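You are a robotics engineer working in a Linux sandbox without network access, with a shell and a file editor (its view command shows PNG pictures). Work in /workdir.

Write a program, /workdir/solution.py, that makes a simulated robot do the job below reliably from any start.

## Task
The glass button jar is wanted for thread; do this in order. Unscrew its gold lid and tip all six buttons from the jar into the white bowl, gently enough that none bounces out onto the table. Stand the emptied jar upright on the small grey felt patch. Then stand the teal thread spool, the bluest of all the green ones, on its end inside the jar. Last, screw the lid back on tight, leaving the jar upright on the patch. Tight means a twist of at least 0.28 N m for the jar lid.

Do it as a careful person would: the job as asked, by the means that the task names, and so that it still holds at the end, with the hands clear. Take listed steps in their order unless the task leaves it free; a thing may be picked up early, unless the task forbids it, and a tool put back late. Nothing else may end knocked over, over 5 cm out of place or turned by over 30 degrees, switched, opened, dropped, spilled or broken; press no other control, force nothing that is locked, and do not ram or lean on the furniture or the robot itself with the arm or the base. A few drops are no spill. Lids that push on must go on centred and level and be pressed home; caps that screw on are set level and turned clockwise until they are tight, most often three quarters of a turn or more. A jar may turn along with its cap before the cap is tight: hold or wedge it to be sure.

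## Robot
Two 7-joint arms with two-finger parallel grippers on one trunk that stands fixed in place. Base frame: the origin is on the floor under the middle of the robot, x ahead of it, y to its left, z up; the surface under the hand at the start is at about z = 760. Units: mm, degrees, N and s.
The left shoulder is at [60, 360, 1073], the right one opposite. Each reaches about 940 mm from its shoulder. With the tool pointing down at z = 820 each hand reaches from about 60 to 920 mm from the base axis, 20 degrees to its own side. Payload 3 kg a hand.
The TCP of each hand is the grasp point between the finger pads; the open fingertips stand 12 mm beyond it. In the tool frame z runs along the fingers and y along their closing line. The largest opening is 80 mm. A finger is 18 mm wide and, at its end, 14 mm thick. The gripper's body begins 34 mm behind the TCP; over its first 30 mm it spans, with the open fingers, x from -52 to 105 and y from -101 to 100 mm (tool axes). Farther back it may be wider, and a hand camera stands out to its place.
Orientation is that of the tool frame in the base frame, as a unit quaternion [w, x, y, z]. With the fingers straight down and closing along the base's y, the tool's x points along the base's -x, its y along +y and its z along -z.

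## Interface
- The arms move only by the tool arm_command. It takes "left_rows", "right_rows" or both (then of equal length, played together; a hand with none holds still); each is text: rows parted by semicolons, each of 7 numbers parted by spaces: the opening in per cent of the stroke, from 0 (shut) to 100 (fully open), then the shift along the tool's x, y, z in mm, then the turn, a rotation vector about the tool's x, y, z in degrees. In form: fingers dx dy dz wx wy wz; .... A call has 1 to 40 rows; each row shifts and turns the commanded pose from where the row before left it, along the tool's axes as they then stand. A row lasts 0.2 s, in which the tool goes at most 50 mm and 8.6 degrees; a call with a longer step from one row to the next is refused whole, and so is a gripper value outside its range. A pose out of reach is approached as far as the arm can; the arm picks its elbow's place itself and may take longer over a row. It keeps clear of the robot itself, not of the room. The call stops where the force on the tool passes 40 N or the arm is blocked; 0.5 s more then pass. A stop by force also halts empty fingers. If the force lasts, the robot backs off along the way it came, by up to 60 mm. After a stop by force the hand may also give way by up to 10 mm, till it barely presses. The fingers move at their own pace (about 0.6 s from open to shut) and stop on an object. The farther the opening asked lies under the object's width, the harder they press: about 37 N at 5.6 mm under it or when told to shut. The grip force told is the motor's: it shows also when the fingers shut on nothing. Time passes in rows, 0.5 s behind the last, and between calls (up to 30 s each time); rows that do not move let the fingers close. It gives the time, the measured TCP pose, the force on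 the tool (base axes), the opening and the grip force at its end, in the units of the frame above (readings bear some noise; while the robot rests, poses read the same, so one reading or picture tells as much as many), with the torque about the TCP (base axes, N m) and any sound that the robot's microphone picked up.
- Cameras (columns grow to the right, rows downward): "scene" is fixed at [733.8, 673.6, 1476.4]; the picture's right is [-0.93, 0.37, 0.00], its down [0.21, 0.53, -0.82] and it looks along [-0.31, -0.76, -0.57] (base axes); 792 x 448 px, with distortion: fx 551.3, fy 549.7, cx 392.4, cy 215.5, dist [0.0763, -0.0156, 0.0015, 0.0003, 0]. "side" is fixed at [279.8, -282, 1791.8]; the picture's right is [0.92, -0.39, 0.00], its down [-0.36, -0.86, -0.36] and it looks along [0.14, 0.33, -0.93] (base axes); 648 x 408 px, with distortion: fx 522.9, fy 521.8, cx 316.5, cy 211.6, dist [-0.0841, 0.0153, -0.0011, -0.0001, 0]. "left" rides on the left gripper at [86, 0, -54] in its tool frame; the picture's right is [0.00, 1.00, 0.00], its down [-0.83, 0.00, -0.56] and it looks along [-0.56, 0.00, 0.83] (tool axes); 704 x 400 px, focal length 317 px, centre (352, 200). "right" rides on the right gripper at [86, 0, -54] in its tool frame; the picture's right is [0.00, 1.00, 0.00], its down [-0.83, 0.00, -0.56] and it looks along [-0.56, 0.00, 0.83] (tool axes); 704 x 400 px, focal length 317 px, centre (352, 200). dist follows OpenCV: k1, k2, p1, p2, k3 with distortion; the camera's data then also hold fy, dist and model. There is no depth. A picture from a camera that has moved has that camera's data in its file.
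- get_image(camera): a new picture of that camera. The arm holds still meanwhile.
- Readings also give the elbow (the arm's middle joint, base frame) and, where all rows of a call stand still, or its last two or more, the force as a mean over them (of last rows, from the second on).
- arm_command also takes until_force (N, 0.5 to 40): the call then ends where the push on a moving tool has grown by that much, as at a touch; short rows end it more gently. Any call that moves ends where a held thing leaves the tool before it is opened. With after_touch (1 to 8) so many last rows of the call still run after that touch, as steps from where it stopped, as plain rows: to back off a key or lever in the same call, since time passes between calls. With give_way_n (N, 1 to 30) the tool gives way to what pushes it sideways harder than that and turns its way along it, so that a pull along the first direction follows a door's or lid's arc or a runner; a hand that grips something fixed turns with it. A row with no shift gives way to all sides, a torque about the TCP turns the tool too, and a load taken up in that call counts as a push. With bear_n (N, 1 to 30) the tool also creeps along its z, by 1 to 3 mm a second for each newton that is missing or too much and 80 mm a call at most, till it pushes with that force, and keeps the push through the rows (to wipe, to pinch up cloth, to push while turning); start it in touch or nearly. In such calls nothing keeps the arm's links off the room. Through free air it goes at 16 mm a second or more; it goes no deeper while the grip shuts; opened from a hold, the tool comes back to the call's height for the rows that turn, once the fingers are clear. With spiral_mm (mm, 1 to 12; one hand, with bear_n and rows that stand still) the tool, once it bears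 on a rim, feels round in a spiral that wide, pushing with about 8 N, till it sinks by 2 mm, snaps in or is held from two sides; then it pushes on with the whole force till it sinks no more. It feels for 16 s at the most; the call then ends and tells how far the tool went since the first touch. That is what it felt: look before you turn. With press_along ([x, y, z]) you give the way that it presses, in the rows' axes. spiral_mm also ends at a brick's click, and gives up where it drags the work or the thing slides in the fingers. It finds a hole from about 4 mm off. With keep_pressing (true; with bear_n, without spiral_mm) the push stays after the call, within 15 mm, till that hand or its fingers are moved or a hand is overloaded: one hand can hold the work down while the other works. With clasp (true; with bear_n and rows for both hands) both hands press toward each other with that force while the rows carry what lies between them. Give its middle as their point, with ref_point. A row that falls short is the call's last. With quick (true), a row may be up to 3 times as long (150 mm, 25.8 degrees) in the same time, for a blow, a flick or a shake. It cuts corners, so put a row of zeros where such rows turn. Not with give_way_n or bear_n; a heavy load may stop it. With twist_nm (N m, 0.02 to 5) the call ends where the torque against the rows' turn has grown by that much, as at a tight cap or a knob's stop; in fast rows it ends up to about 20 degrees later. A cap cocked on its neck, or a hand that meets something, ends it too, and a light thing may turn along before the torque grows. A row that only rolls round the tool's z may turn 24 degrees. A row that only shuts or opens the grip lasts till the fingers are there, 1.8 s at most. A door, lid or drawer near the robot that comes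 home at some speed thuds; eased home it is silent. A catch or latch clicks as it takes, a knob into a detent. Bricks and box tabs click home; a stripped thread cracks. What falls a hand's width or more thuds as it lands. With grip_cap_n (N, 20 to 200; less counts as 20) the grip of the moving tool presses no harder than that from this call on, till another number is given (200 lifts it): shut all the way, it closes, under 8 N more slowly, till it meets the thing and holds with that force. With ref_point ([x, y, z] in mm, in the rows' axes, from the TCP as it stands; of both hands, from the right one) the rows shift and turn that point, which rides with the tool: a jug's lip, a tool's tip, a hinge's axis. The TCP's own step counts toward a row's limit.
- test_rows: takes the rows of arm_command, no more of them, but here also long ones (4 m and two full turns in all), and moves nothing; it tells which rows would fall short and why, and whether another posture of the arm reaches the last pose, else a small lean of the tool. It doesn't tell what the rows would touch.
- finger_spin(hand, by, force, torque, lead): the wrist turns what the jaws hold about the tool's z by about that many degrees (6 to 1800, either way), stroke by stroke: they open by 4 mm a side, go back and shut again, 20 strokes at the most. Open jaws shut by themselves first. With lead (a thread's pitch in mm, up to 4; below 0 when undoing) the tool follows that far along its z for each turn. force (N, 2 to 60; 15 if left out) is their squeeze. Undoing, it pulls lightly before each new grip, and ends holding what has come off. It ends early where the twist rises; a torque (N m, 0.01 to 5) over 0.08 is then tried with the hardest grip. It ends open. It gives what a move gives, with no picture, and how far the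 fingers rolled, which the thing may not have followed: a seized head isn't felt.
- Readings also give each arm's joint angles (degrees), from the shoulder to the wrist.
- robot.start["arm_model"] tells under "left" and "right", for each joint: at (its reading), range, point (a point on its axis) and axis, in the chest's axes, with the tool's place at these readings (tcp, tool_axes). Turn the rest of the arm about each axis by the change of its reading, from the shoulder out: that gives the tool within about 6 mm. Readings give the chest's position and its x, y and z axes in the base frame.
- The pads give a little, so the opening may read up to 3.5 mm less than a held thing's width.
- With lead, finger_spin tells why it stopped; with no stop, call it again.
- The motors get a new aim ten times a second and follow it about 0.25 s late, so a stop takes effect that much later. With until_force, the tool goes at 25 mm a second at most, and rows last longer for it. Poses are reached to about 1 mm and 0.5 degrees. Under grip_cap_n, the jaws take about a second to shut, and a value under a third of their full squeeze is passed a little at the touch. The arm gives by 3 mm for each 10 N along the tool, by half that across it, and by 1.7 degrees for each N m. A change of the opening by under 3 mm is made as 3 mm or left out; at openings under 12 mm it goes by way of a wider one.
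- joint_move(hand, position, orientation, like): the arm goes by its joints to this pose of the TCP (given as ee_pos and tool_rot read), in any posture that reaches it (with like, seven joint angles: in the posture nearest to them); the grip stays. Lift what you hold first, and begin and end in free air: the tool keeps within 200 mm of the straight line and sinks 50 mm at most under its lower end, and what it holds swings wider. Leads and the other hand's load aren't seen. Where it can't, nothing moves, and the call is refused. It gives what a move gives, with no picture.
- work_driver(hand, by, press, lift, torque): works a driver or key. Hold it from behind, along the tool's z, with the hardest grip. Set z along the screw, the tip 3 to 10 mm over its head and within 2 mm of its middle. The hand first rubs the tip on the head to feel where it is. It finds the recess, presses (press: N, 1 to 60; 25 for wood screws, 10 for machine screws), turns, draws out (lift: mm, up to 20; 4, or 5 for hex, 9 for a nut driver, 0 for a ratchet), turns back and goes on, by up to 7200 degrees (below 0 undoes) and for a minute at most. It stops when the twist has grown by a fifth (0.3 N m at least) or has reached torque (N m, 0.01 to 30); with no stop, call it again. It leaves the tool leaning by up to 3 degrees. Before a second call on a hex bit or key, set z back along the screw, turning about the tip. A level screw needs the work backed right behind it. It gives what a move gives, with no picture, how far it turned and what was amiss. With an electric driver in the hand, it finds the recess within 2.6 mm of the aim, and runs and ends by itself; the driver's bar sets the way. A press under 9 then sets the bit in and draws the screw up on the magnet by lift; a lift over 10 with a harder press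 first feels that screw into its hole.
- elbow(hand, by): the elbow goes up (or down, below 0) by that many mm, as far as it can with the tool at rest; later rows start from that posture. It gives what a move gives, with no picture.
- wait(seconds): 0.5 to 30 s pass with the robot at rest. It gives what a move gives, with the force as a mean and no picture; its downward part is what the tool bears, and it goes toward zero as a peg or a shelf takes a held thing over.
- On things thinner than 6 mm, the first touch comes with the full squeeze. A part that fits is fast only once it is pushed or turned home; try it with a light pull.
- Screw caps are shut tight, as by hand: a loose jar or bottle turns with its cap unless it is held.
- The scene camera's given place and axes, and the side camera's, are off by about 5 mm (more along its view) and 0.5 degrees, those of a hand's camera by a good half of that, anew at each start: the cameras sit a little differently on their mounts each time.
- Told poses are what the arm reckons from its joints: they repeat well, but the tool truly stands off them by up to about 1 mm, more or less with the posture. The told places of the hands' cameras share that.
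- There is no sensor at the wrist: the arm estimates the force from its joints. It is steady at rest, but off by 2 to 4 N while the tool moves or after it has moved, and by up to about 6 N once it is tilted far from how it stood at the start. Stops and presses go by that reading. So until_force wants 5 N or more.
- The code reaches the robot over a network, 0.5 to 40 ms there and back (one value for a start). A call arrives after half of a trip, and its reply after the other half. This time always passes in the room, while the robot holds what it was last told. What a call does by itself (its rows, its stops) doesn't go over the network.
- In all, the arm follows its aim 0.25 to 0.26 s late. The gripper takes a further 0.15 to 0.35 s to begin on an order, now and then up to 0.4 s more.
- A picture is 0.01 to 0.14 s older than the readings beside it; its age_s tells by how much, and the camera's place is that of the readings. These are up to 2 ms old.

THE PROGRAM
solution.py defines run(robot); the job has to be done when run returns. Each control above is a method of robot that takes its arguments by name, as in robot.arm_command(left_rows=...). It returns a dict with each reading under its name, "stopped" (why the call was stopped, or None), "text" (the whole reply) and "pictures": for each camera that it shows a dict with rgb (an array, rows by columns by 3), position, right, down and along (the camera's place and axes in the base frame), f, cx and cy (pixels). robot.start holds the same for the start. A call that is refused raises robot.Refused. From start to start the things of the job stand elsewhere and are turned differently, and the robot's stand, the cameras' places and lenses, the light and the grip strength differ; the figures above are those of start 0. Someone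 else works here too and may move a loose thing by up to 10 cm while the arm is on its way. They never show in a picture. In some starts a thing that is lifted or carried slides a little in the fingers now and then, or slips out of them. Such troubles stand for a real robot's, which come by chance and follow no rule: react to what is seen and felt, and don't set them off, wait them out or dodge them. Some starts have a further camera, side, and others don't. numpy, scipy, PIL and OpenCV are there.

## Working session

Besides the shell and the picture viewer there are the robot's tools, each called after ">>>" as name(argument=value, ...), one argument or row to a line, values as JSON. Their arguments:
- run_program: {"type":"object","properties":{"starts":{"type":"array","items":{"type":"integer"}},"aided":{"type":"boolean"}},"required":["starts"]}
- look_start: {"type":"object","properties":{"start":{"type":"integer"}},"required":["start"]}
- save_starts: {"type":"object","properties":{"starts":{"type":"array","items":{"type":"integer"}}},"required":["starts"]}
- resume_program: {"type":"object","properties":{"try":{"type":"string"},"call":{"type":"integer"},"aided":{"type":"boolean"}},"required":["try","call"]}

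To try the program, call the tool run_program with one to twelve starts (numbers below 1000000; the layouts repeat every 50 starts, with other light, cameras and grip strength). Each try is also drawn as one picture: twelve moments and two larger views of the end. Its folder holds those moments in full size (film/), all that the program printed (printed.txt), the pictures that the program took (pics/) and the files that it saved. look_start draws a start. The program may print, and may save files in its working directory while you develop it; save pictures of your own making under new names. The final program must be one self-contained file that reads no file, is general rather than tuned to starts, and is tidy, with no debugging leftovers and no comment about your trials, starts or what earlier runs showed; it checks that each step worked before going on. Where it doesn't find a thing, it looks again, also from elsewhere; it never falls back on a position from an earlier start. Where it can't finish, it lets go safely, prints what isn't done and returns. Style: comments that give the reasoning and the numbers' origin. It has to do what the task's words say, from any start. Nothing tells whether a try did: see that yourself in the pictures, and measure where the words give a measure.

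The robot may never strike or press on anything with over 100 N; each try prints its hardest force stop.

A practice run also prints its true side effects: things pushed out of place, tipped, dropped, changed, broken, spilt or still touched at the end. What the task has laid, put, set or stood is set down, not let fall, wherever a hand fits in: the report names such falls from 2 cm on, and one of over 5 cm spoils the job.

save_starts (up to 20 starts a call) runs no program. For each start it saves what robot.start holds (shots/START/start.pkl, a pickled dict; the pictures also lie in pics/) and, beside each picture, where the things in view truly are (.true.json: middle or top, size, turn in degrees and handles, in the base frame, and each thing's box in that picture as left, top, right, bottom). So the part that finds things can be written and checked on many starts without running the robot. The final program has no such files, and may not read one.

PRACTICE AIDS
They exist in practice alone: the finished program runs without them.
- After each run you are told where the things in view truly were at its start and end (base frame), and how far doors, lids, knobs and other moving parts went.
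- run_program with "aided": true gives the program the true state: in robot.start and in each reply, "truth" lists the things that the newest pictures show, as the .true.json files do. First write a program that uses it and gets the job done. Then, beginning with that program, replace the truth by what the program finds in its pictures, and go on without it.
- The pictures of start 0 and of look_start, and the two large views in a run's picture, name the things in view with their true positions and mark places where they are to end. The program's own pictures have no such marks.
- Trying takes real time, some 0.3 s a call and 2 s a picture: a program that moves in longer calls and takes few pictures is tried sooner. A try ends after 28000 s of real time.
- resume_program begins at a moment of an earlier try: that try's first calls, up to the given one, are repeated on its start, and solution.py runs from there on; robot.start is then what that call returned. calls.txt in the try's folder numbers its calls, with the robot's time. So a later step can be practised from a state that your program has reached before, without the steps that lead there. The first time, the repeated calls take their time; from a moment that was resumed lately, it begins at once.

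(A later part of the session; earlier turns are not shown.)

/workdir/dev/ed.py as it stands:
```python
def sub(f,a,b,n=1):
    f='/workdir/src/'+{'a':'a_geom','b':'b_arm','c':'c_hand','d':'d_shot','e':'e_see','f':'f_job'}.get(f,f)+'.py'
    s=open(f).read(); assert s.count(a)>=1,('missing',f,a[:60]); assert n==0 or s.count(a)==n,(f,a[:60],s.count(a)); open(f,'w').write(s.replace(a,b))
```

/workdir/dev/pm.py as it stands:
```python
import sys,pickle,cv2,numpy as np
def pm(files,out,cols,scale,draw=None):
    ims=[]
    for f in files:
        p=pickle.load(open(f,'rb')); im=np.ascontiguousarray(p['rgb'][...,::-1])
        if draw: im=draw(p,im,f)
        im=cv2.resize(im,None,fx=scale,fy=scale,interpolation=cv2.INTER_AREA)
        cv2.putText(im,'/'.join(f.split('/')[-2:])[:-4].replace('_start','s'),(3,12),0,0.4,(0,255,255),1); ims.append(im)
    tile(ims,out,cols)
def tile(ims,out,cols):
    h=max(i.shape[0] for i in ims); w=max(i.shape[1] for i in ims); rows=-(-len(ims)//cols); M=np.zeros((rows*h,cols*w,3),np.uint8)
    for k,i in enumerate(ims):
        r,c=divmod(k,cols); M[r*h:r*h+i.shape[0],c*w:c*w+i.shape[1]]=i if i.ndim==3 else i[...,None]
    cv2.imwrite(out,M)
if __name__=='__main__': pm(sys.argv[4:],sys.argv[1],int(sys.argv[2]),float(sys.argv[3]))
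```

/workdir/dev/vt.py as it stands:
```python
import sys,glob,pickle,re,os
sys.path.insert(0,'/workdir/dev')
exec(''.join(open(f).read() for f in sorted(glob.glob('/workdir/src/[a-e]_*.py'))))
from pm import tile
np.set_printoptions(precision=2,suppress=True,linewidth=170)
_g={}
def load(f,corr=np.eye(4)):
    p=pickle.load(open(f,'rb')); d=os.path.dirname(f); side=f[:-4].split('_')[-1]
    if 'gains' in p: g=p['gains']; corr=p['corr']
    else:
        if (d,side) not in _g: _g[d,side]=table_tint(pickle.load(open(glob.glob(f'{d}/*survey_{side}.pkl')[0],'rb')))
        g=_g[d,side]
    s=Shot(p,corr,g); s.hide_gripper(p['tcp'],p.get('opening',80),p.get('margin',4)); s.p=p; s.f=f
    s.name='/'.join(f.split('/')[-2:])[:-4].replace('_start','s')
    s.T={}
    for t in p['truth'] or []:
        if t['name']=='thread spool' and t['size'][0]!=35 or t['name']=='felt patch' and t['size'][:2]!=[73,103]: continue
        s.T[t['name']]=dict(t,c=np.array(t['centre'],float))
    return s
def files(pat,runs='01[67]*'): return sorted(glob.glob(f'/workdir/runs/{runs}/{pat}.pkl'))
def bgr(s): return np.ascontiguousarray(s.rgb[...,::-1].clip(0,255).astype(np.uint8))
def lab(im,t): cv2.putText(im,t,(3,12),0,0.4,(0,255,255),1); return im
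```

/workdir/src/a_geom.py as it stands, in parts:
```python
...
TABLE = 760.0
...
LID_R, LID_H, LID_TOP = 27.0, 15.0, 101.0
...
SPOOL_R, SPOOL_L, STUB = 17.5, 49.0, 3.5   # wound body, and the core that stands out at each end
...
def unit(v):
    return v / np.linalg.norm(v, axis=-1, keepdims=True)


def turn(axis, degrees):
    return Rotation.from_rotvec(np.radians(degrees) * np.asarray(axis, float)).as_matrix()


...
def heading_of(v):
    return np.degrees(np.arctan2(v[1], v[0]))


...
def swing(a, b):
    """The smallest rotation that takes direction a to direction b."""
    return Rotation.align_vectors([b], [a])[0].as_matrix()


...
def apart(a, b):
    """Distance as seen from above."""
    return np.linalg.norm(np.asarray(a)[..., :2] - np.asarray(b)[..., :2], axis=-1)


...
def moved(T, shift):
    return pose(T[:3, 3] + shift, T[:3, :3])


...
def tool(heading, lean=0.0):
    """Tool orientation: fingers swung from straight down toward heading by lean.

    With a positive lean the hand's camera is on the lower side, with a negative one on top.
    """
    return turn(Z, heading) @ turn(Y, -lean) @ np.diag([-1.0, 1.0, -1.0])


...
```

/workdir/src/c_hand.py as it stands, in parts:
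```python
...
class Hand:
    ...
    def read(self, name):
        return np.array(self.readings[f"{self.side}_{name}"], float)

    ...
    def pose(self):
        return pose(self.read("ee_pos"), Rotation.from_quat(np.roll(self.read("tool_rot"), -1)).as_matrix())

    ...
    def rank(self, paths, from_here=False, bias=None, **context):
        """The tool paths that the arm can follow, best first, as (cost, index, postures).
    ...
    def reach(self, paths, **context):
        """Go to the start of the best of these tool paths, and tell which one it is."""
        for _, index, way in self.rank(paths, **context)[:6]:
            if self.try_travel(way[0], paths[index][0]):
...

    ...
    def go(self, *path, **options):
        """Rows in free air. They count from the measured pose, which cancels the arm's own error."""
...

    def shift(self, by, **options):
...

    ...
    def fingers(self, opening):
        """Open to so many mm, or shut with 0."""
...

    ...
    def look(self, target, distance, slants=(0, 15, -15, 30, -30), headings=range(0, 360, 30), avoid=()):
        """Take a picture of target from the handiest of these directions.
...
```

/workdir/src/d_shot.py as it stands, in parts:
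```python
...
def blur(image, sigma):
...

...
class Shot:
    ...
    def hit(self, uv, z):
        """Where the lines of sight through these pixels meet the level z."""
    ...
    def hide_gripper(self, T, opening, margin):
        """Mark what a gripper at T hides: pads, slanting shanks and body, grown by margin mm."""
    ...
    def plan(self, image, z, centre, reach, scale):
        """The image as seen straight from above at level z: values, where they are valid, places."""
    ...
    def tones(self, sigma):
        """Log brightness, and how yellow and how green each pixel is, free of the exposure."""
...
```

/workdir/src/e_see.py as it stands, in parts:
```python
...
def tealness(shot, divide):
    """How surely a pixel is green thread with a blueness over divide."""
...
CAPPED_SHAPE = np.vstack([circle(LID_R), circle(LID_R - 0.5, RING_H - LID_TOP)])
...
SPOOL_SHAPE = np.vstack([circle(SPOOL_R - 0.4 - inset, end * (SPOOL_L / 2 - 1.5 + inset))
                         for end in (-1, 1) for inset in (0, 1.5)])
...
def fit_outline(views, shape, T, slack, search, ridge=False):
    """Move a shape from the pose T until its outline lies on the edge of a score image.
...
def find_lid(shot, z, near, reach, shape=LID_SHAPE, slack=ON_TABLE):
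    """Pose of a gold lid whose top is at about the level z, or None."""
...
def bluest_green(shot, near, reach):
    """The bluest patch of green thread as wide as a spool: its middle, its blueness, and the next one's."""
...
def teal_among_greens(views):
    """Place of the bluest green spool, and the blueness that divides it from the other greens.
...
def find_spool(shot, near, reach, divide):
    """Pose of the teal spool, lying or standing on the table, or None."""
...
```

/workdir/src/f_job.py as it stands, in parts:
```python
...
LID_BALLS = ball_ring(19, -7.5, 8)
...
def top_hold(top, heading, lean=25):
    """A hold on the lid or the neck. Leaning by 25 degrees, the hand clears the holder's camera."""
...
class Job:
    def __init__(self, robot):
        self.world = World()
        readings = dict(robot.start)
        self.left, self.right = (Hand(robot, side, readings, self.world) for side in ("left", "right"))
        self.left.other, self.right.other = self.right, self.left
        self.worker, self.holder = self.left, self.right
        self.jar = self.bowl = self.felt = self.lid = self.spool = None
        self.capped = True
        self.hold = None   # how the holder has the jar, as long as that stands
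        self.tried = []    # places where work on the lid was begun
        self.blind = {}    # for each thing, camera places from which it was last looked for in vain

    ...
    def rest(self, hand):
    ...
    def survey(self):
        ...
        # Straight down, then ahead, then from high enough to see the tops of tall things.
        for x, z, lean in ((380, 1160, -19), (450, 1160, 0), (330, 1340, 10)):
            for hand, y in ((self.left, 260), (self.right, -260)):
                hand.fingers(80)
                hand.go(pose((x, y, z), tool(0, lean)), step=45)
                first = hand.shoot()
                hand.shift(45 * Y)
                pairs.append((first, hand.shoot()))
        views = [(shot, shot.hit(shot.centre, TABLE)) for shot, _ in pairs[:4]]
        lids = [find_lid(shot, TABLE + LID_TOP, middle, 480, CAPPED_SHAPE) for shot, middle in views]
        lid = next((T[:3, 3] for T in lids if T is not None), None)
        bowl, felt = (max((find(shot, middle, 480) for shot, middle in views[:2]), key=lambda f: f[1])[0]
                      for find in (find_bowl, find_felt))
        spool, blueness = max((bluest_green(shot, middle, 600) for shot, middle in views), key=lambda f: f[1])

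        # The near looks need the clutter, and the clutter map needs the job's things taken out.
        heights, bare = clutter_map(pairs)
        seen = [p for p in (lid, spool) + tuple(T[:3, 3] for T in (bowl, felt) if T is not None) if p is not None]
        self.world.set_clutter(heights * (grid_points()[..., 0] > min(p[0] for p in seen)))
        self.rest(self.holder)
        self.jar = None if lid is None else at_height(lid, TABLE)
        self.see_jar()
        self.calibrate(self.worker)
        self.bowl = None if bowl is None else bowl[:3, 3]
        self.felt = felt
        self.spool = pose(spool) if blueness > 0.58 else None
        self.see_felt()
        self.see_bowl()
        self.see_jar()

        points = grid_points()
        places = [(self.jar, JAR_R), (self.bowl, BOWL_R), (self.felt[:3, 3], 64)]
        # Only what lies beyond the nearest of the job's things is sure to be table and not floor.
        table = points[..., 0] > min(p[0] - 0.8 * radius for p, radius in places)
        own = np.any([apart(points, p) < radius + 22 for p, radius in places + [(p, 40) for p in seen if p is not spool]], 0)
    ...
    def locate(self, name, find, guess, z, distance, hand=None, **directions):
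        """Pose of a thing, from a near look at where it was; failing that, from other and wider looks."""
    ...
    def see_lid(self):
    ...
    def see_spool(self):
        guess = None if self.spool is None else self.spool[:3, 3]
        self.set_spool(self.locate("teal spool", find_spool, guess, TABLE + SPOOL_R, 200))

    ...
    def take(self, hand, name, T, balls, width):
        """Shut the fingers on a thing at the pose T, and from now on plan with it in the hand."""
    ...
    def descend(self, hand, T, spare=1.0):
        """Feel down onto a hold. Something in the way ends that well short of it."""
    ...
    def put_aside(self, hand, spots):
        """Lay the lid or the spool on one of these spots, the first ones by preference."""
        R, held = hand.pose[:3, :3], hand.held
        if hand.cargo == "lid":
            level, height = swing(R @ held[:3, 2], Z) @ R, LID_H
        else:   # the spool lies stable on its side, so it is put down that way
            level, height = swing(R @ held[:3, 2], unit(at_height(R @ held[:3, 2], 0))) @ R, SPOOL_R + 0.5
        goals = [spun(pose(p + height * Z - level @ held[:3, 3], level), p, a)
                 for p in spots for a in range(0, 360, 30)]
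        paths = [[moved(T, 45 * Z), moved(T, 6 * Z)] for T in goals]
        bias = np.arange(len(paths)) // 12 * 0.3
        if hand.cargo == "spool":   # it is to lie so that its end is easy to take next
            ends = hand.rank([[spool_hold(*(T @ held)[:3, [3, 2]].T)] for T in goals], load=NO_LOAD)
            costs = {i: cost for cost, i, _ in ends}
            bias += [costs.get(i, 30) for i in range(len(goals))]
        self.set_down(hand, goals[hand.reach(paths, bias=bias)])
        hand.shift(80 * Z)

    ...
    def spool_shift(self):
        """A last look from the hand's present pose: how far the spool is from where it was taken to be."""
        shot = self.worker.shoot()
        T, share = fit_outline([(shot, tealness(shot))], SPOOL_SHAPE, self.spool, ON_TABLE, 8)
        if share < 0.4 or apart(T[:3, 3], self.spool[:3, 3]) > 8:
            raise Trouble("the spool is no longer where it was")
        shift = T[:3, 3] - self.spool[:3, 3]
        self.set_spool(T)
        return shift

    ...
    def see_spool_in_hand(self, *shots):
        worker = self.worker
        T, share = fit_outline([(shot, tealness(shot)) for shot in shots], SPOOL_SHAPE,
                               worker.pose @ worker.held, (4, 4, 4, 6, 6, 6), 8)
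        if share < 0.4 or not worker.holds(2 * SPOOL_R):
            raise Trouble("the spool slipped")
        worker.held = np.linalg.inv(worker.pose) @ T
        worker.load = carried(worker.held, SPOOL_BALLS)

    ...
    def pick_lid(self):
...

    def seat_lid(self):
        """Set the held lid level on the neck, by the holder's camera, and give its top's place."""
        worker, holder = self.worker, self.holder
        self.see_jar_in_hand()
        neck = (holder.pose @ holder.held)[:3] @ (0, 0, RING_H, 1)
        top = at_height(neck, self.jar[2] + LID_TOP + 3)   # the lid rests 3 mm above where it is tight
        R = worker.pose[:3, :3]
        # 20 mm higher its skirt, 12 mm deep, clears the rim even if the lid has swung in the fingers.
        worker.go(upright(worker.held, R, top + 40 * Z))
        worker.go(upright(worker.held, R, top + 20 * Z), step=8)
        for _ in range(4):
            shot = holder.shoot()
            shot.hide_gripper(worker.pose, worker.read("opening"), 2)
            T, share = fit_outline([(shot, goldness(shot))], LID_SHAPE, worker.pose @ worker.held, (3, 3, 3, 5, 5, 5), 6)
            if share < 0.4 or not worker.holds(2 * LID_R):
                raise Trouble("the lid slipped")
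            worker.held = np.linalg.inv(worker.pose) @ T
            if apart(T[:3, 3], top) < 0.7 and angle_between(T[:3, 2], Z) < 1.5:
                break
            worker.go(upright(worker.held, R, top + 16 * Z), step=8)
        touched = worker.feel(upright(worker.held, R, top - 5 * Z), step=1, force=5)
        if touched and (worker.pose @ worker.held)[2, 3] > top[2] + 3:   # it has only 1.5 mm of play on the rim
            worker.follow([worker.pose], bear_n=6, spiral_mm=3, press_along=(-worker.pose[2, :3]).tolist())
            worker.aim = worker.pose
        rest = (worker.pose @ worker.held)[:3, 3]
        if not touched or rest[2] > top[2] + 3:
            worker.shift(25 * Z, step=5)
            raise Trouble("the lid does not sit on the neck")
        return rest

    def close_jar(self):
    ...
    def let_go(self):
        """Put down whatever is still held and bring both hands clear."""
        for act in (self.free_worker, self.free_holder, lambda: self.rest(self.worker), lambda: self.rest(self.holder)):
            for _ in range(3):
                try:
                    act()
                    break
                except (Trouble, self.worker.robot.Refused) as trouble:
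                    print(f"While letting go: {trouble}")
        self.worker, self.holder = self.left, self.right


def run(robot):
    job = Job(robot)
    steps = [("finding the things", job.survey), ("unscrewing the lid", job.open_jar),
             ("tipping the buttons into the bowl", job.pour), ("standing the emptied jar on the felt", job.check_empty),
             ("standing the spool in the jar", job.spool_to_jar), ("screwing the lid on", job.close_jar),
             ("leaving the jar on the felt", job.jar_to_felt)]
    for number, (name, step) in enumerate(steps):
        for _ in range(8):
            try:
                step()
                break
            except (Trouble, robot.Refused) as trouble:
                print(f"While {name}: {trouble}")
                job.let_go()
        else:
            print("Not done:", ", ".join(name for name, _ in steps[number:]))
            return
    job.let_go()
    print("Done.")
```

```bash
cd /workdir; cat > /tmp/e.py <<'EOF'
exec(open('dev/ed.py').read())
sub('f', '''        views = [(shot, shot.hit(shot.centre, TABLE)) for shot, _ in pairs[:4]]
        lids = [find_lid(shot, TABLE + LID_TOP, middle, 480, CAPPED_SHAPE) for shot, middle in views]
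''','''        views = [(shot, shot.hit(shot.centre, TABLE)) for shot, _ in pairs]
        lids = [find_lid(shot, TABLE + LID_TOP, middle, 480, CAPPED_SHAPE) for shot, middle in views[:4]]
''')
sub('f', '''        spool, blueness = max((bluest_green(shot, middle, 600) for shot, middle in views), key=lambda f: f[1])
''','''        spool, self.divide = teal_among_greens(views)
''')
sub('f', '''        self.spool = pose(spool) if blueness > 0.58 else None
''','''        self.spool = None if spool is None else pose(spool)
''')
sub('f', '''        self.capped = True
        self.hold = None ''','''        self.capped = True
        self.divide = None  # blueness that parts the teal thread from the other greens in this light
        self.hold = None ''')
sub('f', '''self.locate("teal spool", find_spool, guess, TABLE + SPOOL_R, 200))''','''self.locate("teal spool", lambda *view: find_spool(*view, self.divide), guess, TABLE + SPOOL_R, 200))''')
sub('f', '''[(shot, tealness(shot))], SPOOL_SHAPE, self.spool''','''[(shot, tealness(shot, self.divide))], SPOOL_SHAPE, self.spool''')
sub('f', '''        T, share = fit_outline([(shot, tealness(shot)) for shot in shots], SPOOL_SHAPE,''','''        # In the hand's shadow it looks less blue by up to 0.15.
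        T, share = fit_outline([(shot, tealness(shot, self.divide - 0.15)) for shot in shots], SPOOL_SHAPE,''')
sub('f', '''        else:   # the spool lies stable on its side, so it is put down that way
''','''        else:   # the spool lies stable on its side, so it is put down that way
            R = min((tool(0, lean) for lean in range(-60, 61, 5)), key=lambda R: abs(R[2] @ held[:3, 2]))
''')
sub('f', '''        for act in (self.free_worker, self.free_holder, lambda: self.rest(self.worker), lambda: self.rest(self.holder)):
            for _ in range(3):
                try:
                    act()
                    break
                except (Trouble, self.worker.robot.Refused) as trouble:
                    print(f"While letting go: {trouble}")
        self.worker, self.holder = self.left, self.right
''','''        acts = [self.free_worker, self.free_holder, lambda: self.rest(self.worker), lambda: self.rest(self.holder)]
        for _ in range(4):   # one arm may have been in the other's way
            if all([self.attempt("letting go", act) for act in acts]):
                break
        self.worker, self.holder = self.left, self.right

    def attempt(self, name, step):
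        try:
            step()
            return True
        except (Trouble, self.worker.robot.Refused) as trouble:
            print(f"While {name}: {trouble}")
            return False

    def persist(self, name, step):
        """Try a step until it works, each time anew with empty hands. Tells whether it did."""
        for _ in range(8):
            if self.attempt(name, step):
                return True
            self.let_go()
            if self.left.cargo or self.right.cargo:
                break
        return False
''')
sub('f', '''        for _ in range(8):
            try:
                step()
                break
            except (Trouble, robot.Refused) as trouble:
                print(f"While {name}: {trouble}")
                job.let_go()
        else:
            print("Not done:"''','''        if not job.persist(name, step):
            print("Not done:"''')
EOF
python3 /tmp/e.py; cat dev/dbg.py
cat > /tmp/t.py <<'EOF'
exec(open('/workdir/dev/vt.py').read())
# in-hand fits, old and new score
for d in ['runs/040_start68','runs/040_start64','runs/039_start20','runs/040_start59','runs/040_start53']:
    S=[load(f) for f in sorted(glob.glob(f'{d}/*survey_*.pkl'))[0:12:2]]
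    p,dv=teal_among_greens([(s,s.hit(s.centre,TABLE)) for s in S])
    L=sorted(glob.glob(f'{d}/*line_up_left.pkl'))[:5]; R=sorted(glob.glob(f'{d}/*line_up_right.pkl'))[:5]
    for a,b in zip(L,R):
        a,b=load(a),load(b); b.hide_gripper(a.p['tcp'],34.5,3)
        c=a.T['thread spool']['c']; out=[]
        for lv in (0.55,dv-0.15):
            T,sh=fit_outline([(s,tealness(s,lv)) for s in (a,b)],SPOOL_SHAPE,pose(c),(4,4,4,6,6,6),8)
            out.append('%s tilt %s sh %.2f'%(T[:3,3]-c,np.degrees(T[:2,2]),sh))
        print(a.name,*out,a.T['thread spool'].get('tilt'),sep=' | ')
EOF
python3 /tmp/t.py
```

```text
# ======== development wrapper (not part of the final program)
import pickle, time, functools, traceback, sys, os
np.set_printoptions(precision=1, suppress=True, linewidth=200)
_real_run = run; J0 = Job
RESUME = None
EXTRA = None
def run(robot):
    logf = open('log.txt', 'w'); posef = open('poses.txt', 'w'); S = dict(n=0, calls=0, depth=0, t=0.0, truth={}, job=None, stack=[])
    def log(*a):
        print('%4d %6.1f' % (S['calls'], S['t']), '  ' * S['depth'] + ' '.join(str(x) for x in a), file=logf, flush=True)
    globals()['LOG'] = log; globals()['DBG'] = S
    def take_truth(r):
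        for t in r.get('truth') or []:
            if t['name'] == 'thread spool' and t['size'][0] != 35 or t['name'] == 'felt patch' and t['size'][:2] != [73, 103]: continue
            S['truth'][t['name']] = t
    take_truth(robot.start)
    class P:
        Refused = robot.Refused
        start = robot.start
        def __getattr__(s, k):
            f = getattr(robot, k)
            def g(**kw):
                S['calls'] += 1
                if k == 'joint_move' and S['job'] is not None:
                    h = getattr(S['job'], kw['hand']); qs = np.linspace(h.q, np.radians(kw['like']), 12)
                    a, ra = h.arm.balls(qs); b, rb = h.other.arm.balls(h.other.q)
                    G = np.linalg.norm(a[:, :, None] - b, axis=-1) - ra[:, None] - rb
                    i = np.unravel_index(G.argmin(), G.shape); S['jm'] = 'gap %.0f (start %.0f end %.0f) links %d %d' % (G.min(), G[0].min(), G[-1].min(), LINK[i[1]], LINK[i[2]])
                    jm = (kw['hand'], h.q, np.radians(kw['like']), h.other.q)
                    S.setdefault('jms', []).append([jm, False]); pickle.dump(S['jms'], open('jms.pk', 'wb'))
                try: r = f(**kw)
                except robot.Refused as e:
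                    S['calls'] -= 1; log('REFUSED', k, str(e)[:200], S.get('jm'))
                    if k == 'joint_move': S['jms'].pop(); pickle.dump(S['jms'], open('jms.pk', 'wb'))
                    raise
                S['t'] = r.get('t', S['t']); S['last'] = r
                if 'left_ee_pos' in r and k != 'test_rows': print(S['calls'], k[:5], *[f"{h[0].upper()} {r[h + '_ee_pos']} o{r[h + '_opening']} F{r[h + '_force']} M{r[h + '_moment']} q{[round(x) for x in r[h + '_joint angles']]}".replace(', ', ',') for h in ('left', 'right')], file=posef, flush=True)
                if k == 'get_image': take_truth(r)
                if k == 'test_rows':
                    if 'fall short' in r['text']: log('test_rows:', r['text'][:160].replace('\n', ' '))
                elif r.get('stopped'): log('STOP', k, str(r['stopped'])[:150], 'F', r['left_force'], r['right_force'])
                for line in r['text'].split('\n'):
                    if k != 'test_rows' and any(w in line for w in ('sound', 'heard', 'out of reach', 'thud', 'click')): log('TEXT', line[:160])
                return r
            return g
    def short(v):
        if isinstance(v, np.ndarray):
            if v.shape == (4, 4): return 'T%s z%s' % (v[:3, 3], (v[:3, 2] * 100).round().astype(int))
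            return str(v) if v.size < 8 else 'arr'
        if isinstance(v, Hand): return v.side
        if isinstance(v, (float, np.floating)): return '%.2f' % v
        if isinstance(v, (list, tuple)): return '[%d]' % len(v) if len(v) > 3 else '(' + ','.join(short(x) for x in v) + ')'
        if isinstance(v, (int, str, bool, np.integer, np.bool_)) or v is None: return str(v)
        return '.'
    def err(name, p):
        t = S['truth'].get(name)
        return '' if t is None or p is None else 'err %s' % (np.array(p[:2]) - t['centre'][:2])
    def trace(owner, name, brief=False):
        f = getattr(owner, name) if not isinstance(owner, dict) else owner[name]
        @functools.wraps(f)
        def g(*a, **k):
            if owner is J0: S['job'] = a[0]
            who = (a[0].side + '.') if owner is Hand else ''
            args = ' '.join(short(x) for x in a[1:])
            if not brief: log(who + name, args); S['depth'] += 1; S['stack'].append(name)
            if owner is J0 and not S['stack'][:-1] and name != 'let_go' and not brief:
                j = a[0]; rb = j.left.robot; j.left.robot = j.right.robot = None; sh = j.__dict__.pop('shot', None)
                pics = j.left.readings.pop('pictures', None)
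                try: pickle.dump(state_of(j), open('state_%d_%s.st' % (S['calls'], name), 'wb'))
                finally: j.left.robot = j.right.robot = rb; j.shot = sh
            t0 = time.process_time()
            try: r = f(*a, **k)
            except Trouble as e:
                log('!!', name, e); raise
            finally:
                if not brief: S['depth'] -= 1; S['stack'].pop()
            dt = time.process_time() - t0
            extra = ''
            if name in ('see_jar', 'see_bowl', 'see_felt', 'see_lid', 'see_spool'):
                j = a[0]; key = name[4:]; p = getattr(j, key); p = p[:3, 3] if p.ndim == 2 else p
                extra = '%s %s' % (p, err(dict(jar='button jar', bowl='damping bowl', felt='felt patch', lid='jar lid', spool='thread spool')[key], p))
            if name == 'calibrate': extra = short(a[1].correction)
            if name == 'fingers': extra = 'opening %.1f' % a[0].read('opening')
            if name == 'feel': extra = short(a[0].pose)
            if brief or r is not None or extra: log((who + name + ' ' + args) if brief else '<' + name, '->', short(r), extra, 'cpu %.1f' % dt if dt > 1 and brief else '')
            return r
        if isinstance(owner, dict): owner[name] = g
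        else: setattr(owner, name, g)
    def state_of(j):
        d = {k: tuple(v._replace(holder=None)) if isinstance(v, Hold) else v for k, v in j.__dict__.items() if k not in ('left', 'right', 'world', 'robot', 'worker', 'holder')}
        hands = {h.side: {k: v for k, v in h.__dict__.items() if k not in ('robot', 'other', 'world', 'readings', 'arm')} for h in (j.left, j.right)}
        return d, hands, j.world.__dict__, dict(arm_model=robot.start.get('arm_model'), **{'chest position': robot.start.get('chest position')})
    for name, f in list(Job.__dict__.items()):
        if callable(f) and name not in QUIET and not name.startswith('__'): trace(Job, name, name in BRIEF)
    for name in ('rank', 'fingers', 'feel', 'try_travel'): trace(Hand, name, True)
    for name in GLOBALS:
        if name in globals(): trace(globals(), name, True)
    shoot = Hand.shoot
    def shoot2(h):
        s = shoot(h); r = S['last']; p = dict(r['pictures'][h.side])
        p.update(truth=r.get('truth'), tcp=h.pose, other=h.other.pose, other_opening=float(h.other.read('opening')), gains=h.gains, corr=np.eye(4) if h.correction is None else h.correction, opening=float(h.read('opening')), margin=4 if h.correction is None else 2, held=h.held, other_held=h.other.held)
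        name = '%03d_%s_%s.pkl' % (S['calls'], [x for x in S['stack'] if x not in ('locate',)][-1] if S['stack'] else 'x', h.side)
        pickle.dump(p, open(name, 'wb')); log('shot', name); return s
    Hand.shoot = shoot2
    proxy = P()
    try:
        if RESUME:
            d, hands, world, start = pickle.load(open(RESUME[0], 'rb'))
            S['calls'] = int(os.path.basename(RESUME[0]).split('_')[1])
            first = pickle.load(open('/workdir/dev/pics0.pkl', 'rb'))
            P.start = dict(robot.start, **{k: v for k, v in start.items() if v is not None}, pictures=first)
            robot.start.update({k: v for k, v in start.items() if v is not None})
            job = Job(proxy); job.__dict__.update(d); job.world.__dict__.update(world); job.hold = job.hold and Hold(*job.hold)
            for h in (job.left, job.right): h.__dict__.update(hands[h.side])
            if EXTRA: return EXTRA(job, proxy)
            work(job, proxy, RESUME[1])
        else: _real_run(proxy)
    except Exception:
        print(traceback.format_exc()[-900:]); log(traceback.format_exc())
QUIET = ('on_felt', 'set_jar', 'set_lid', 'set_spool', 'set_bowl', 'level_paths', 'over_mouth', 'into_mouth', 'free_spots', 'jar_in', 'locate')
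BRIEF = ('spool_grips',)
GLOBALS = ('find_lid', 'find_ring', 'find_bowl', 'find_felt', 'find_spool', 'camera_correction', 'bluest_green', 'fit_outline')
def work(job, robot, first):
    global Job
    keep = Job
    class Skip:
        def __init__(s, r): s.on = False
        def __getattr__(s, k):
            f = getattr(job, k)
            def g():
                if k == first: s.on = True
                if s.on: return f()
            return g if k in ('survey', 'open_jar', 'pour', 'check_empty', 'jar_to_felt', 'spool_to_jar', 'close_jar') else f
    Job = Skip
    _real_run(robot)
040s68/249_line_up_left | [-2.58  0.81 -0.53] tilt [ 0.3  -0.11] sh 0.49 | [-0.89  0.86  0.05] tilt [3.59 0.3 ] sh 0.84 | 3
040s68/252_line_up_left | [-2.39  1.35  0.1 ] tilt [ 0.31 -0.05] sh 0.48 | [-0.92  1.16  0.12] tilt [ 1.93 -1.16] sh 0.66 | 3
040s68/255_line_up_left | [-2.53  0.9  -0.24] tilt [ 3.81 -0.63] sh 0.46 | [-1.41  0.63 -0.68] tilt [ 4.28 -1.78] sh 0.64 | 6
040s68/258_line_up_left | [-3.22  1.48 -0.05] tilt [-0.01  0.  ] sh 0.54 | [-1.38  1.29  0.1 ] tilt [ 2.08 -1.03] sh 0.75 | 3
040s68/261_line_up_left | [-2.77  1.51 -0.24] tilt [ 3.5  -0.98] sh 0.49 | [-1.4   1.26 -0.48] tilt [ 4.29 -2.  ] sh 0.67 | 6
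040s64/219_line_up_left | [-0.22  0.29  1.06] tilt [-1.06  2.76] sh 0.54 | [-0.21  0.76  1.42] tilt [-1.66 -1.15] sh 0.83 | 180
040s64/222_line_up_left | [-1.7   0.03  2.62] tilt [-4.67 -0.65] sh 0.51 | [-0.51  0.86  1.22] tilt [ 0.75 -0.55] sh 0.81 | 176
040s64/225_line_up_left | [-1.64 -0.12  3.7 ] tilt [-2.21 -0.63] sh 0.59 | [0.19 0.76 2.  ] tilt [ 2.78 -0.56] sh 0.76 | 174
039s20/207_line_up_left | [ 0.79 -1.91  0.73] tilt [ 7.81 -4.94] sh 0.57 | [-0.19 -1.49 -0.14] tilt [ 5.93 -4.13] sh 0.72 | 6
039s20/210_line_up_left | [-2.68  0.99 -1.71] tilt [-0.52 -0.29] sh 0.52 | [-0.25 -0.95 -0.23] tilt [ 6.12 -4.92] sh 0.75 | 6
039s20/213_line_up_left | [-0.41 -1.77  1.06] tilt [ 8.   -5.57] sh 0.56 | [-1.08 -1.45  0.08] tilt [ 5.7  -3.58] sh 0.71 | 5
039s20/216_line_up_left | [-0.34 -1.39  0.41] tilt [ 6.92 -5.33] sh 0.56 | [-0.65 -1.11 -0.4 ] tilt [ 5.65 -3.82] sh 0.60 | 5
039s20/219_line_up_left | [-0.99 -1.25  1.03] tilt [ 1.4  -0.71] sh 0.57 | [-1.34 -0.75  0.23] tilt [ 0.03 -0.09] sh 0.66 | 3
040s59/208_line_up_left | [ 1.02 -2.19  0.08] tilt [1.85 1.64] sh 0.61 | [ 0.8  -1.95  0.21] tilt [2.63 1.42] sh 0.63 | 5
040s59/211_line_up_left | [ 0.76 -2.05  0.18] tilt [ 0.82 -0.05] sh 0.65 | [ 0.35 -1.8   0.21] tilt [ 1.42 -0.15] sh 0.63 | 3
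040s59/214_line_up_left | [ 1.57 -2.24  0.74] tilt [ 0.33 -0.4 ] sh 0.67 | [ 0.92 -2.    0.29] tilt [-0.54 -1.08] sh 0.62 | 0
040s53/205_line_up_left | [-1.81  0.68  0.77] tilt [1.03 0.19] sh 0.63 | [-1.66  1.18  0.86] tilt [2.82 0.2 ] sh 0.81 | 3
040s53/208_line_up_left | [-1.78  0.69  0.22] tilt [-1.19 -0.31] sh 0.57 | [-1.92  1.12  0.23] tilt [-0.44 -0.42] sh 0.74 | 0
```

```bash
cd /workdir; cat > /tmp/e.py <<'EOF'
exec(open('dev/ed.py').read())
sub('f','''        if share < 0.4 or not worker.holds(2 * SPOOL_R):''','''        if share < 0.3 or not worker.holds(2 * SPOOL_R):''')
sub('f','''    def seat_lid(self):
''','''    def pass_lid(self):
        """Turn the held lid over: the other hand takes it from the far face and becomes the worker."""
        giver, taker = self.worker, self.holder
        middle = (giver.arm.shoulder + taker.arm.shoulder) / 2 + 400 * X
        across = swing(Z, unit(taker.arm.shoulder - giver.arm.shoulder))
        over = pose(-LID_H * Z, turn(X, 180))
        closing = heading_of((giver.held @ over)[1, :3])   # the two pairs of fingers are to cross
        holds = [top_hold(np.zeros(3), closing + flip, 0) for flip in (0, 180)]
        lids = [pose(middle, turn(Z, yaw) @ across @ turn(Z, roll)) for yaw in (-25, 0, 25) for roll in range(0, 360, 30)]
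        gives = [[lid @ np.linalg.inv(giver.held @ over)] for lid in lids]
        takes = [[[lid @ moved(T, 100 * Z), lid @ T] for T in holds] for lid in lids]
        costs = {i: cost + more for cost, i, way in giver.rank(gives)
                 for more, _, _ in taker.rank(takes[i], other_q=way[-1], paired=True)[:1]}
        i = giver.reach(gives, bias=[costs.get(i, 100) for i in range(len(lids))])
        taker.fingers(80)
        T = takes[i][taker.reach(takes[i], paired=True)][-1]
        taker.go(moved(T, -25 * T[:3, 2]))
        self.descend(taker, T, 3)
        self.take(taker, "lid", lids[i], LID_BALLS, 2 * LID_R)
        giver.fingers(80)
        self.worker, self.holder = taker, giver
        giver.shift(90 * T[:3, 2], step=15)
        self.rest(giver)

    def seat_lid(self):
''')
s=open('dev/dbg.py').read()
s=s.replace("QUIET = ('on_felt',","QUIET = ('attempt', 'persist', 'on_felt',")
open('dev/dbg.py','w').write(s)
EOF
python3 /tmp/e.py; ls runs/040_start56/*.st; cat > dev/x_flip.py <<'EOF'

def EXTRA(job, robot):
    job.divide = 0.55
    job.rest(job.holder)
    job.pick_lid()
    job.pass_lid()
    job.let_go()
    job.see_lid()
    for s in (0, 20, -30):
        job.worker.look(job.lid, 190, (s,))
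    job.let_go()
    job.close_jar()
EOF
grep -n "close_jar" runs/040_start56/log.txt | head -3
```

```text
runs/040_start56/state_0_survey.st
runs/040_start56/state_113_pour.st
runs/040_start56/state_130_check_empty.st
runs/040_start56/state_151_spool_to_jar.st
runs/040_start56/state_221_close_jar.st
runs/040_start56/state_314_jar_to_felt.st
runs/040_start56/state_61_open_jar.st
464: 221  310.8 close_jar 
597: 305  414.0   shot 305_close_jar_right.pkl
```

```bash
cd /workdir; ./mk d runs/040_start56/state_221_close_jar.st close_jar dev/x_flip.py
```

```text
2250 solution.py
```

>>> resume_program(
  try="040_start56",
  call=221,
  aided=true,
)

```text
start 56: the program ran to its end; ended at 443 s after 94 calls; force stops 0; side effects: button jar is still touched; button jar/cap is still touched; picture: runs/041_start56/film.png
truly, at the start (base frame, mm): button jar middle [335.0, 39.0, 809.0], turned 37.0 degrees; damping bowl middle [583.0, -92.0, 786.0], turned 72.0 degrees; button middle [337.0, 25.0, 766.0], turned 117.0 degrees; button middle [333.0, 53.0, 769.0], turned 157.0 degrees; button middle [348.0, 34.0, 769.0], turned -123.0 degrees; felt patch middle [452.0, 230.0, 761.0], turned -32.0 degrees; thread spool middle [758.0, 189.0, 778.0], turned 31.0 degrees; snap press lever middle [762.0, -160.0, 1070.0], turned to -0.0 degrees (shut 0.0, open 32.0); press ram middle [822.0, -160.0, 922.0], slid to -0.0 (shut 0.0, open 39.0); sticky tape roll middle [692.0, -233.0, 805.0], turned -8.0 degrees; moss green thread spool middle [568.0, 328.0, 775.0], turned 34.0 degrees; forest green thread spool middle [601.0, 244.0, 775.0], turned 33.0 degrees; forest green thread spool middle [596.0, 345.0, 775.0], turned 33.0 degrees; jar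 lid middle [335.0, 39.0, 854.0], turned 37.0 degrees; tape dispenser middle [670.0, -230.0, 787.0], turned -8.0 degrees; forest green thread spool middle [628.0, 258.0, 775.0], turned 33.0 degrees
truly, at the end (base frame, mm): button jar middle [449.0, 235.0, 812.0], turned 62.0 degrees; damping bowl middle [583.0, -92.0, 786.0], turned 72.0 degrees; button middle [592.0, -86.0, 772.0], turned 21.0 degrees; button middle [586.0, -65.0, 773.0], turned 168.0 degrees; button middle [580.0, -109.0, 769.0], turned -118.0 degrees; button middle [569.0, -89.0, 769.0], turned -180.0 degrees; button middle [601.0, -93.0, 769.0], turned -141.0 degrees; button middle [604.0, -86.0, 776.0], turned -103.0 degrees; felt patch middle [452.0, 229.0, 761.0], turned -32.0 degrees; thread spool middle [451.0, 234.0, 795.0], turned 174.0 degrees; jar lid middle [449.0, 238.0, 891.0], turned -72.0 degrees; moss green thread spool middle [568.0, 328.0, 775.0], turned 34.0 degrees; forest green thread spool middle [601.0, 244.0, 775.0], turned 33.0 degrees; taped bottle green thread spool middle [609.0, 166.0, 777.0], turned 34.0 degrees; forest green thread spool middle [628.0, 258.0, 775.0], turned 33.0 degrees; forest green thread spool middle [596.0, 345.0, 775.0], turned 33.0 degrees
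truly, parts that move: snap press lever turns from 0 (shut) to 32 (open) degrees: -0 at the start, -0 to -0 on the way, -0 at the end; press ram slides from 0 (shut) to 39 (open) mm: -0 at the start, -0 to -0 on the way, -0 at the end; iron heat dial turns from 0 (shut) to 270 (open) degrees: 0 at the start, 0 to 0 on the way, 0 at the end
Traceback (most recent call last):
  File "solution.py", line 2216, in run
    if EXTRA: return EXTRA(job, proxy)
                     ~~~~~^^^^^^^^^^^^
  File "solution.py", line 2250, in EXTRA
    job.close_jar()
    ~~~~~~~~~~~~~^^
  File "solution.py", line 2173, in g
    try: r = f(*a, **k)
             ~^^^^^^^^^
  File "solution.py", line 1975, in close_jar
    top = self.seat_lid()
  File "solution.py", line 2173, in g
    try: r = f(*a, **k)
             ~^^^^^^^^^
  File "solution.py", line 1954, in seat_lid
    raise Trouble("the lid does not sit on the neck")
<run_path>.Trouble: the lid does not sit on the neck
```

```bash
cd /workdir; R=runs/041_start56; ./lg 041_start56 221 330 "see_jar\|find_ring\|find_lid 86" | cut -c1-170 | head -90; ls $R/*.pkl | tr '\n' ' '
```

```text
 221 0.0 rest right
 221 0.0 pick_lid 
 221 0.0 see_lid 
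 223 312.4 shot 223_see_lid_left.pkl
 223 312.4 fit_outline T[438.3 24.7 775.]  [6] 10 -> (T[437.7 26.1 774.9] ,1) 
 223 312.4 find_lid 775 [440.3 30.7 775.] 110 -> T[437.7 26.1 774.9]  
 223 312.4 <see_lid [437.7 26.1 775.] err [-1.3 -0.9] 
 224 313.8 left.fingers 80 opening 80.2 
 229 320.8 shot 229_pick_lid_left.pkl
 229 320.8 fit_outline T[445.7 26.1 775.]  [6] 10 -> (T[439.2 26.1 773.8] ,1) 
 229 320.8 find_lid 775 [437.7 26.1 775.] 40 -> T[439.2 26.1 773.8]  
 230 321.8 descend left T[440.1 26.1 775.8] z[-42 0 -91] 3
 231 323.9 left.feel T[440.1 26.1 775.8] z[-42 0 -91] -> False T[441.1 25.5 775.8] z[-43 0 -90] 
 231 323.9 take left lid T[439.2 26.1 775.]  54
 232 325.5 left.fingers 0 opening 52.8 
 233 327.0 pass_lid 
 237 333.0 right.fingers 80 opening 80.2 
 240 337.4 descend right T[460.5 -0.9 1073.] z[-42 91 0] 3
 241 339.3 right.feel T[460.5 -0.9 1073.] z[-42 91 0] -> False T[460.3 -0.2 1073.7] z[-42 91 0] 
 241 339.3 take right lid T[460.1 0. 1073.] z[42 -91 0] 54
 242 341.1 right.fingers 0 opening 53.6 
 243 342.5 left.fingers 80 opening 79.8 
 248 351.7 let_go 
 248 351.7 free_worker 
 248 351.7 on_neck 
 248 351.7 <on_neck -> False 
 249 353.0 put_aside right [8]
 251 356.7 set_down right T[459.9 0.2 775.2] z[0 1 -100]
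 253 360.7 STOP arm_command stopped in row 13 (right hand): the force on the tool changed by as much as was asked; the commanded pose now lies on the 
 253 360.7 right.feel T[459.9 0.2 760.2] z[0 1 -100] -> True T[460.2 -0.2 775.1] z[0 1 -100] 
 254 361.6 right.fingers 79 opening 79.0 
 256 363.9 free_holder 
 258 367.6 see_lid 
 261 370.9 shot 261_see_lid_left.pkl
 261 370.9 fit_outline T[456.3 3.6 775.]  [6] 10 -> (T[459.4 0.1 774.2] ,0.98) 
 261 370.9 find_lid 775 [460.3 -0.4 775.] 110 -> T[459.4 0.1 774.2]  
 261 370.9 <see_lid [459.4 0.1 775.] err [-0.6 0.1] 
 263 372.8 shot 263_x_left.pkl
 265 374.3 shot 265_x_left.pkl
 267 376.2 shot 267_x_left.pkl
 267 376.2 let_go 
 267 376.2 free_worker 
 268 377.3 free_holder 
 270 381.2 close_jar 
 272 383.3 fit_outline T[447.4 86.5 864.]  [6] 10 -> (T[445.6 83.5 864.7] ,0.17) 
 272 383.3 fit_outline T[447.4 234.5 763.]  [6] 6 -> (T[447.4 234.8 763.2] ,1) 
 272 383.3 keep_spool_upright 
 272 383.3 spool_in_jar 
 274 384.2 fit_outline T[447.4 86.8 864.]  [6] 10 -> (T[445.3 83.6 864.7] ,0.17) 
 274 384.2 fit_outline T[447.4 234.8 763.]  [6] 6 -> (T[447.2 234.7 763.2] ,1) 
 276 385.2 shot 276_spool_in_jar_left.pkl
 276 385.2 <spool_in_jar -> 0.19 
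 276 385.2 plan_hold ((40,-40),(10,-50),(-10,-50))
 278 386.1 fit_outline T[449.2 84.7 864.]  [6] 10 -> (T[445.7 83. 864.2] ,0.18) 
 278 386.1 fit_outline T[447.2 234.7 763.]  [6] 6 -> (T[447.4 234.8 763.2] ,1) 
 278 386.1 holds [447.4 234.8 763.] ((40,-40),(10,-50),(-10,-50))
 278 386.1 <holds -> [9] 
 278 386.1 <plan_hold -> [9] 
 278 386.1 pick_lid 
 278 386.1 see_lid 
 280 388.8 shot 280_see_lid_left.pkl
 280 388.8 fit_outline T[457.4 2.1 775.]  [6] 10 -> (T[458.9 0.4 774.7] ,1) 
 280 388.8 find_lid 775 [459.4 0.1 775.] 110 -> T[458.9 0.4 774.7]  
 280 388.8 <see_lid [458.9 0.4 775.] err [-1.1 0.4] 
 281 390.4 left.fingers 80 opening 79.8 
 285 395.1 shot 285_pick_lid_left.pkl
 285 395.1 fit_outline T[460.9 8.4 775.]  [6] 10 -> (T[460.1 1.5 774.3] ,1) 
 285 395.1 find_lid 775 [458.9 0.4 775.] 40 -> T[460.1 1.5 774.3]  
 286 396.1 descend left T[460.1 2.4 775.8] z[0 -42 -91] 3
 287 398.1 left.feel T[460.1 2.4 775.8] z[0 -42 -91] -> False T[460.5 3.2 775.4] z[0 -42 -91] 
 287 398.1 take left lid T[460.1 1.5 775.]  54
 288 399.7 left.fingers 0 opening 52.8 
 289 401.2 lid_hand_over [5]
 291 403.6 hold_jar [9]
 292 404.3 right.fingers 80 opening 79.0 
 297 409.7 shot 297_hold_jar_right.pkl
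 297 409.7 fit_outline T[449.4 233.8 763.]  [6] 6 -> (T[449.9 233.8 763.1] ,0.89) 
 299 411.3 shot 299_hold_jar_right.pkl
 299 411.3 fit_outline T[450.4 234.3 763.]  [6] 6 -> (T[449.7 234.4 763.2] ,0.93) 
 301 412.7 shot 301_hold_jar_right.pkl
 301 412.7 fit_outline T[450.2 234.9 763.]  [6] 6 -> (T[448.5 233.7 764.3] ,0.93) 
 301 412.7 descend right T[442.9 231.7 816.] z[93 34 -14]
 302 415.4 right.feel T[442.9 231.7 816.] z[93 34 -14] -> False T[442.9 231.8 816.5] z[93 34 -14] 
 303 416.1 take right jar T[448.5 233.7 763.]  64
 304 417.8 right.fingers 0 opening 61.6 
 304 417.8 lid_hand_over [5]
 306 419.5 seat_lid 
 307 419.5 fit_outline T[448.3 234.1 845.]  [6] 10 -> (T[447.8 232.5 846.8] z[-1 -1 100],1) 
 310 421.6 shot 310_seat_lid_right.pkl
 310 421.6 fit_outline T[448. 232.2 887.]  [6] 6 -> (T[447.7 230.1 888.3] z[-3 -5 100],0.97) 
runs/041_start56/223_see_lid_left.pkl runs/041_start56/229_pick_lid_left.pkl runs/041_start56/261_see_lid_left.pkl runs/041_start56/263_x_left.pkl runs/041_start56/265_x_left.pkl runs/041_start56/267_x_left.pkl runs/041_start56/272_see_jar_left.pkl runs/041_start56/274_see_jar_left.pkl runs/041_start56/276_spool_in_jar_left.pkl runs/041_start56/278_see_jar_left.pkl runs/041_start56/280_see_lid_left.pkl runs/041_start56/285_pick_lid_left.pkl runs/041_start56/297_hold_jar_right.pkl runs/041_start56/299_hold_jar_right.pkl runs/041_start56/301_hold_jar_right.pkl runs/041_start56/307_see_jar_in_hand_right.pkl runs/041_start56/310_seat_lid_right.pkl runs/041_start56/312_seat_lid_right.pkl 
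```

```bash
cd /workdir; R=runs/041_start56; ./lg 041_start56 310 330 | cut -c1-170 | head -12;  python3 dev/pm.py /tmp/a.png 2 0.75 $R/223_*.pkl $R/229_*.pkl $R/261_*.pkl $R/285_*.pkl $R/267_*.pkl $R/312_*.pkl
```

```text
 310 421.6 shot 310_seat_lid_right.pkl
 312 422.4 shot 312_seat_lid_right.pkl
 313 424.9 STOP arm_command stopped in row 10 (left hand): the force on the tool changed by as much as was asked; the commanded pose now lies on the r
 313 424.9 left.feel T[448.8 236.4 860.9] z[-23 -42 -88] -> True T[449.2 236. 875.7] z[-24 -42 -88] 
 315 443.4 !! seat_lid the lid does not sit on the neck
 315 443.4 !! close_jar the lid does not sit on the neck
 315 443.4 Traceback (most recent call last):
```

View /tmp/a.png

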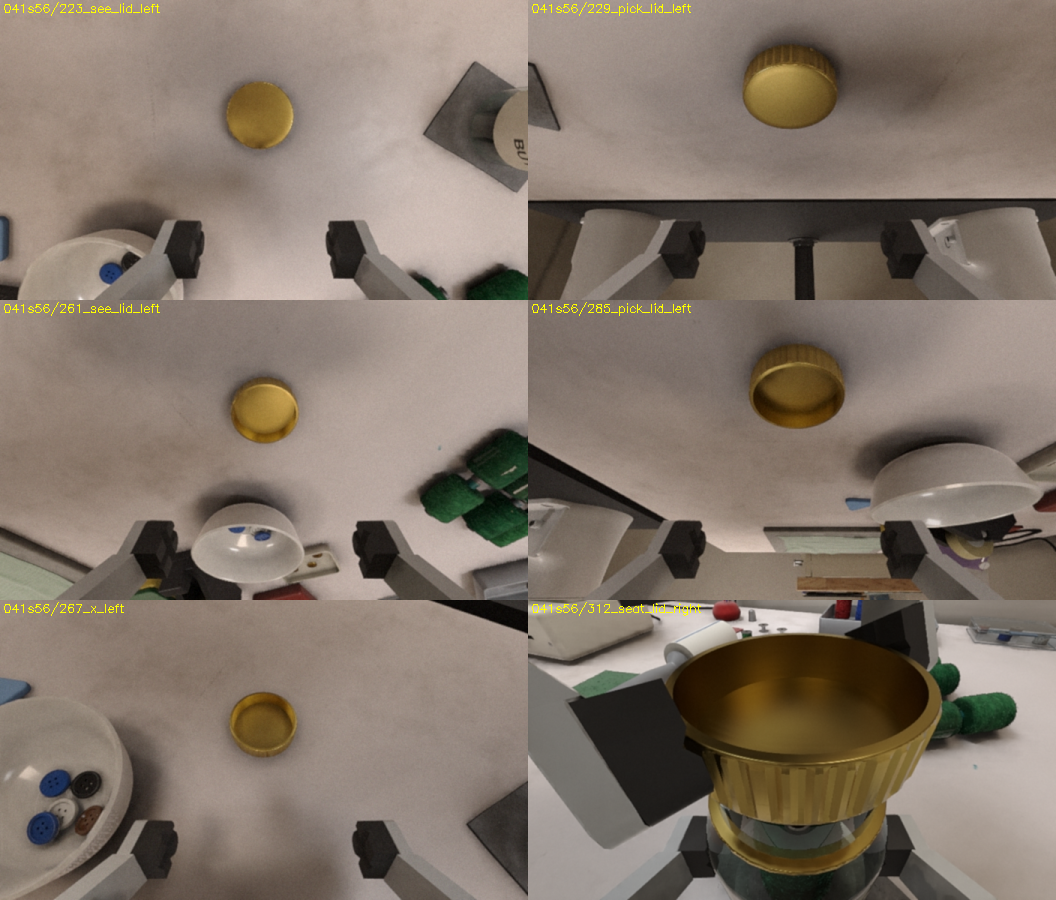

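```bash
cd /workdir; cat > /tmp/t.py <<'EOF'
exec(open('/workdir/dev/vt.py').read())
def m(s):
    c=s.T['jar lid']['c']; T=find_lid(s,775,c,40,slack=(5,5,1,.01,.01,.01))
    if T is None: return 'none'
    l,y,g=s.tones(1.0)
    v,valid,p=s.plan(np.dstack([l,y,g]),T[2,3],T[:3,3],30,1.0)
    k=apart(p,T[:3,3])<LID_R-5
    out=[]
    for i in range(3):
        a=v[...,i]; hp=a-blur(a*k,4)/np.maximum(blur(k.astype(np.float32),4),1e-3)
        out.append('%.3f'%hp[k].std()); out.append('%.2f'%np.ptp(np.percentile(a[k],(5,95))))
    return ' '.join(out)
for f in sorted(glob.glob('runs/03[79]*/*pick_lid_left.pkl')+glob.glob('runs/04*/*pick_lid_left.pkl'))+glob.glob('runs/041*/*_x_left.pkl')+glob.glob('runs/041*/*see_lid_left.pkl'):
    s=load(f); print(s.name,m(s))
EOF
python3 /tmp/t.py | awk '{print $1,$2,$3,$4,$5,$6,$7}' | column -c 200
```

```text
bash: column: command not found
```

```bash
cd /workdir; python3 /tmp/t.py | sed 's/_pick_lid_left//' | paste - -
```

```text
037s24/260 0.020 0.36 0.016 0.07 0.007 0.07	037s32/388 0.013 0.12 0.013 0.05 0.005 0.02
037s34/312 0.014 0.20 0.010 0.05 0.005 0.02	037s38/274 0.019 0.45 0.008 0.15 0.004 0.04
037s39/278 0.019 0.53 0.009 0.17 0.004 0.11	037s39/345 0.016 0.36 0.008 0.12 0.003 0.07
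039s10/251 0.018 0.30 0.018 0.08 0.007 0.03	039s15/265 0.010 0.13 0.007 0.05 0.003 0.04
039s2/260 0.018 0.46 0.006 0.16 0.003 0.05	039s20/253 0.020 0.62 0.009 0.16 0.005 0.09
039s20/280 0.016 0.26 0.014 0.07 0.006 0.04	039s25/331 0.018 0.22 0.012 0.05 0.006 0.04
039s3/398 0.024 0.40 0.015 0.08 0.008 0.08	039s30/249 0.018 0.47 0.007 0.18 0.002 0.03
039s35/247 0.016 0.29 0.010 0.05 0.005 0.05	039s4/235 0.015 0.28 0.008 0.04 0.005 0.05
039s5/245 0.026 0.30 0.025 0.11 0.011 0.07	040s53/237 0.021 0.41 0.013 0.08 0.006 0.06
040s56/237 0.022 0.58 0.013 0.17 0.006 0.09	040s57/239 0.021 0.37 0.015 0.09 0.007 0.04
040s58/241 0.015 0.40 0.007 0.12 0.004 0.09	040s59/243 0.019 0.42 0.010 0.14 0.005 0.03
040s61/247 0.018 0.32 0.012 0.08 0.006 0.07	040s62/255 0.007 0.09 0.007 0.05 0.003 0.03
040s64/255 0.014 0.40 0.010 0.19 0.005 0.11	040s67/247 0.018 0.35 0.014 0.09 0.007 0.09
040s68/455 0.022 0.21 0.022 0.10 0.009 0.04	040s69/292 0.018 0.29 0.017 0.07 0.008 0.03
040s75/240 0.014 0.19 0.010 0.04 0.004 0.02	041s56/229 0.021 0.58 0.013 0.18 0.006 0.09
041s56/285 0.106 0.97 0.065 0.82 0.017 0.19	041s56/267_x_left 0.070 0.58 0.063 0.67 0.015 0.17
041s56/263_x_left 0.039 0.59 0.022 0.28 0.006 0.04	041s56/265_x_left 0.108 0.84 0.074 0.56 0.021 0.14
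041s56/261_see_lid_left 0.074 0.79 0.079 0.75 0.018 0.16	041s56/280_see_lid_left 0.076 0.44 0.045 0.38 0.011 0.07
041s56/223_see_lid_left 0.025 0.27 0.014 0.07 0.007 0.06	
```

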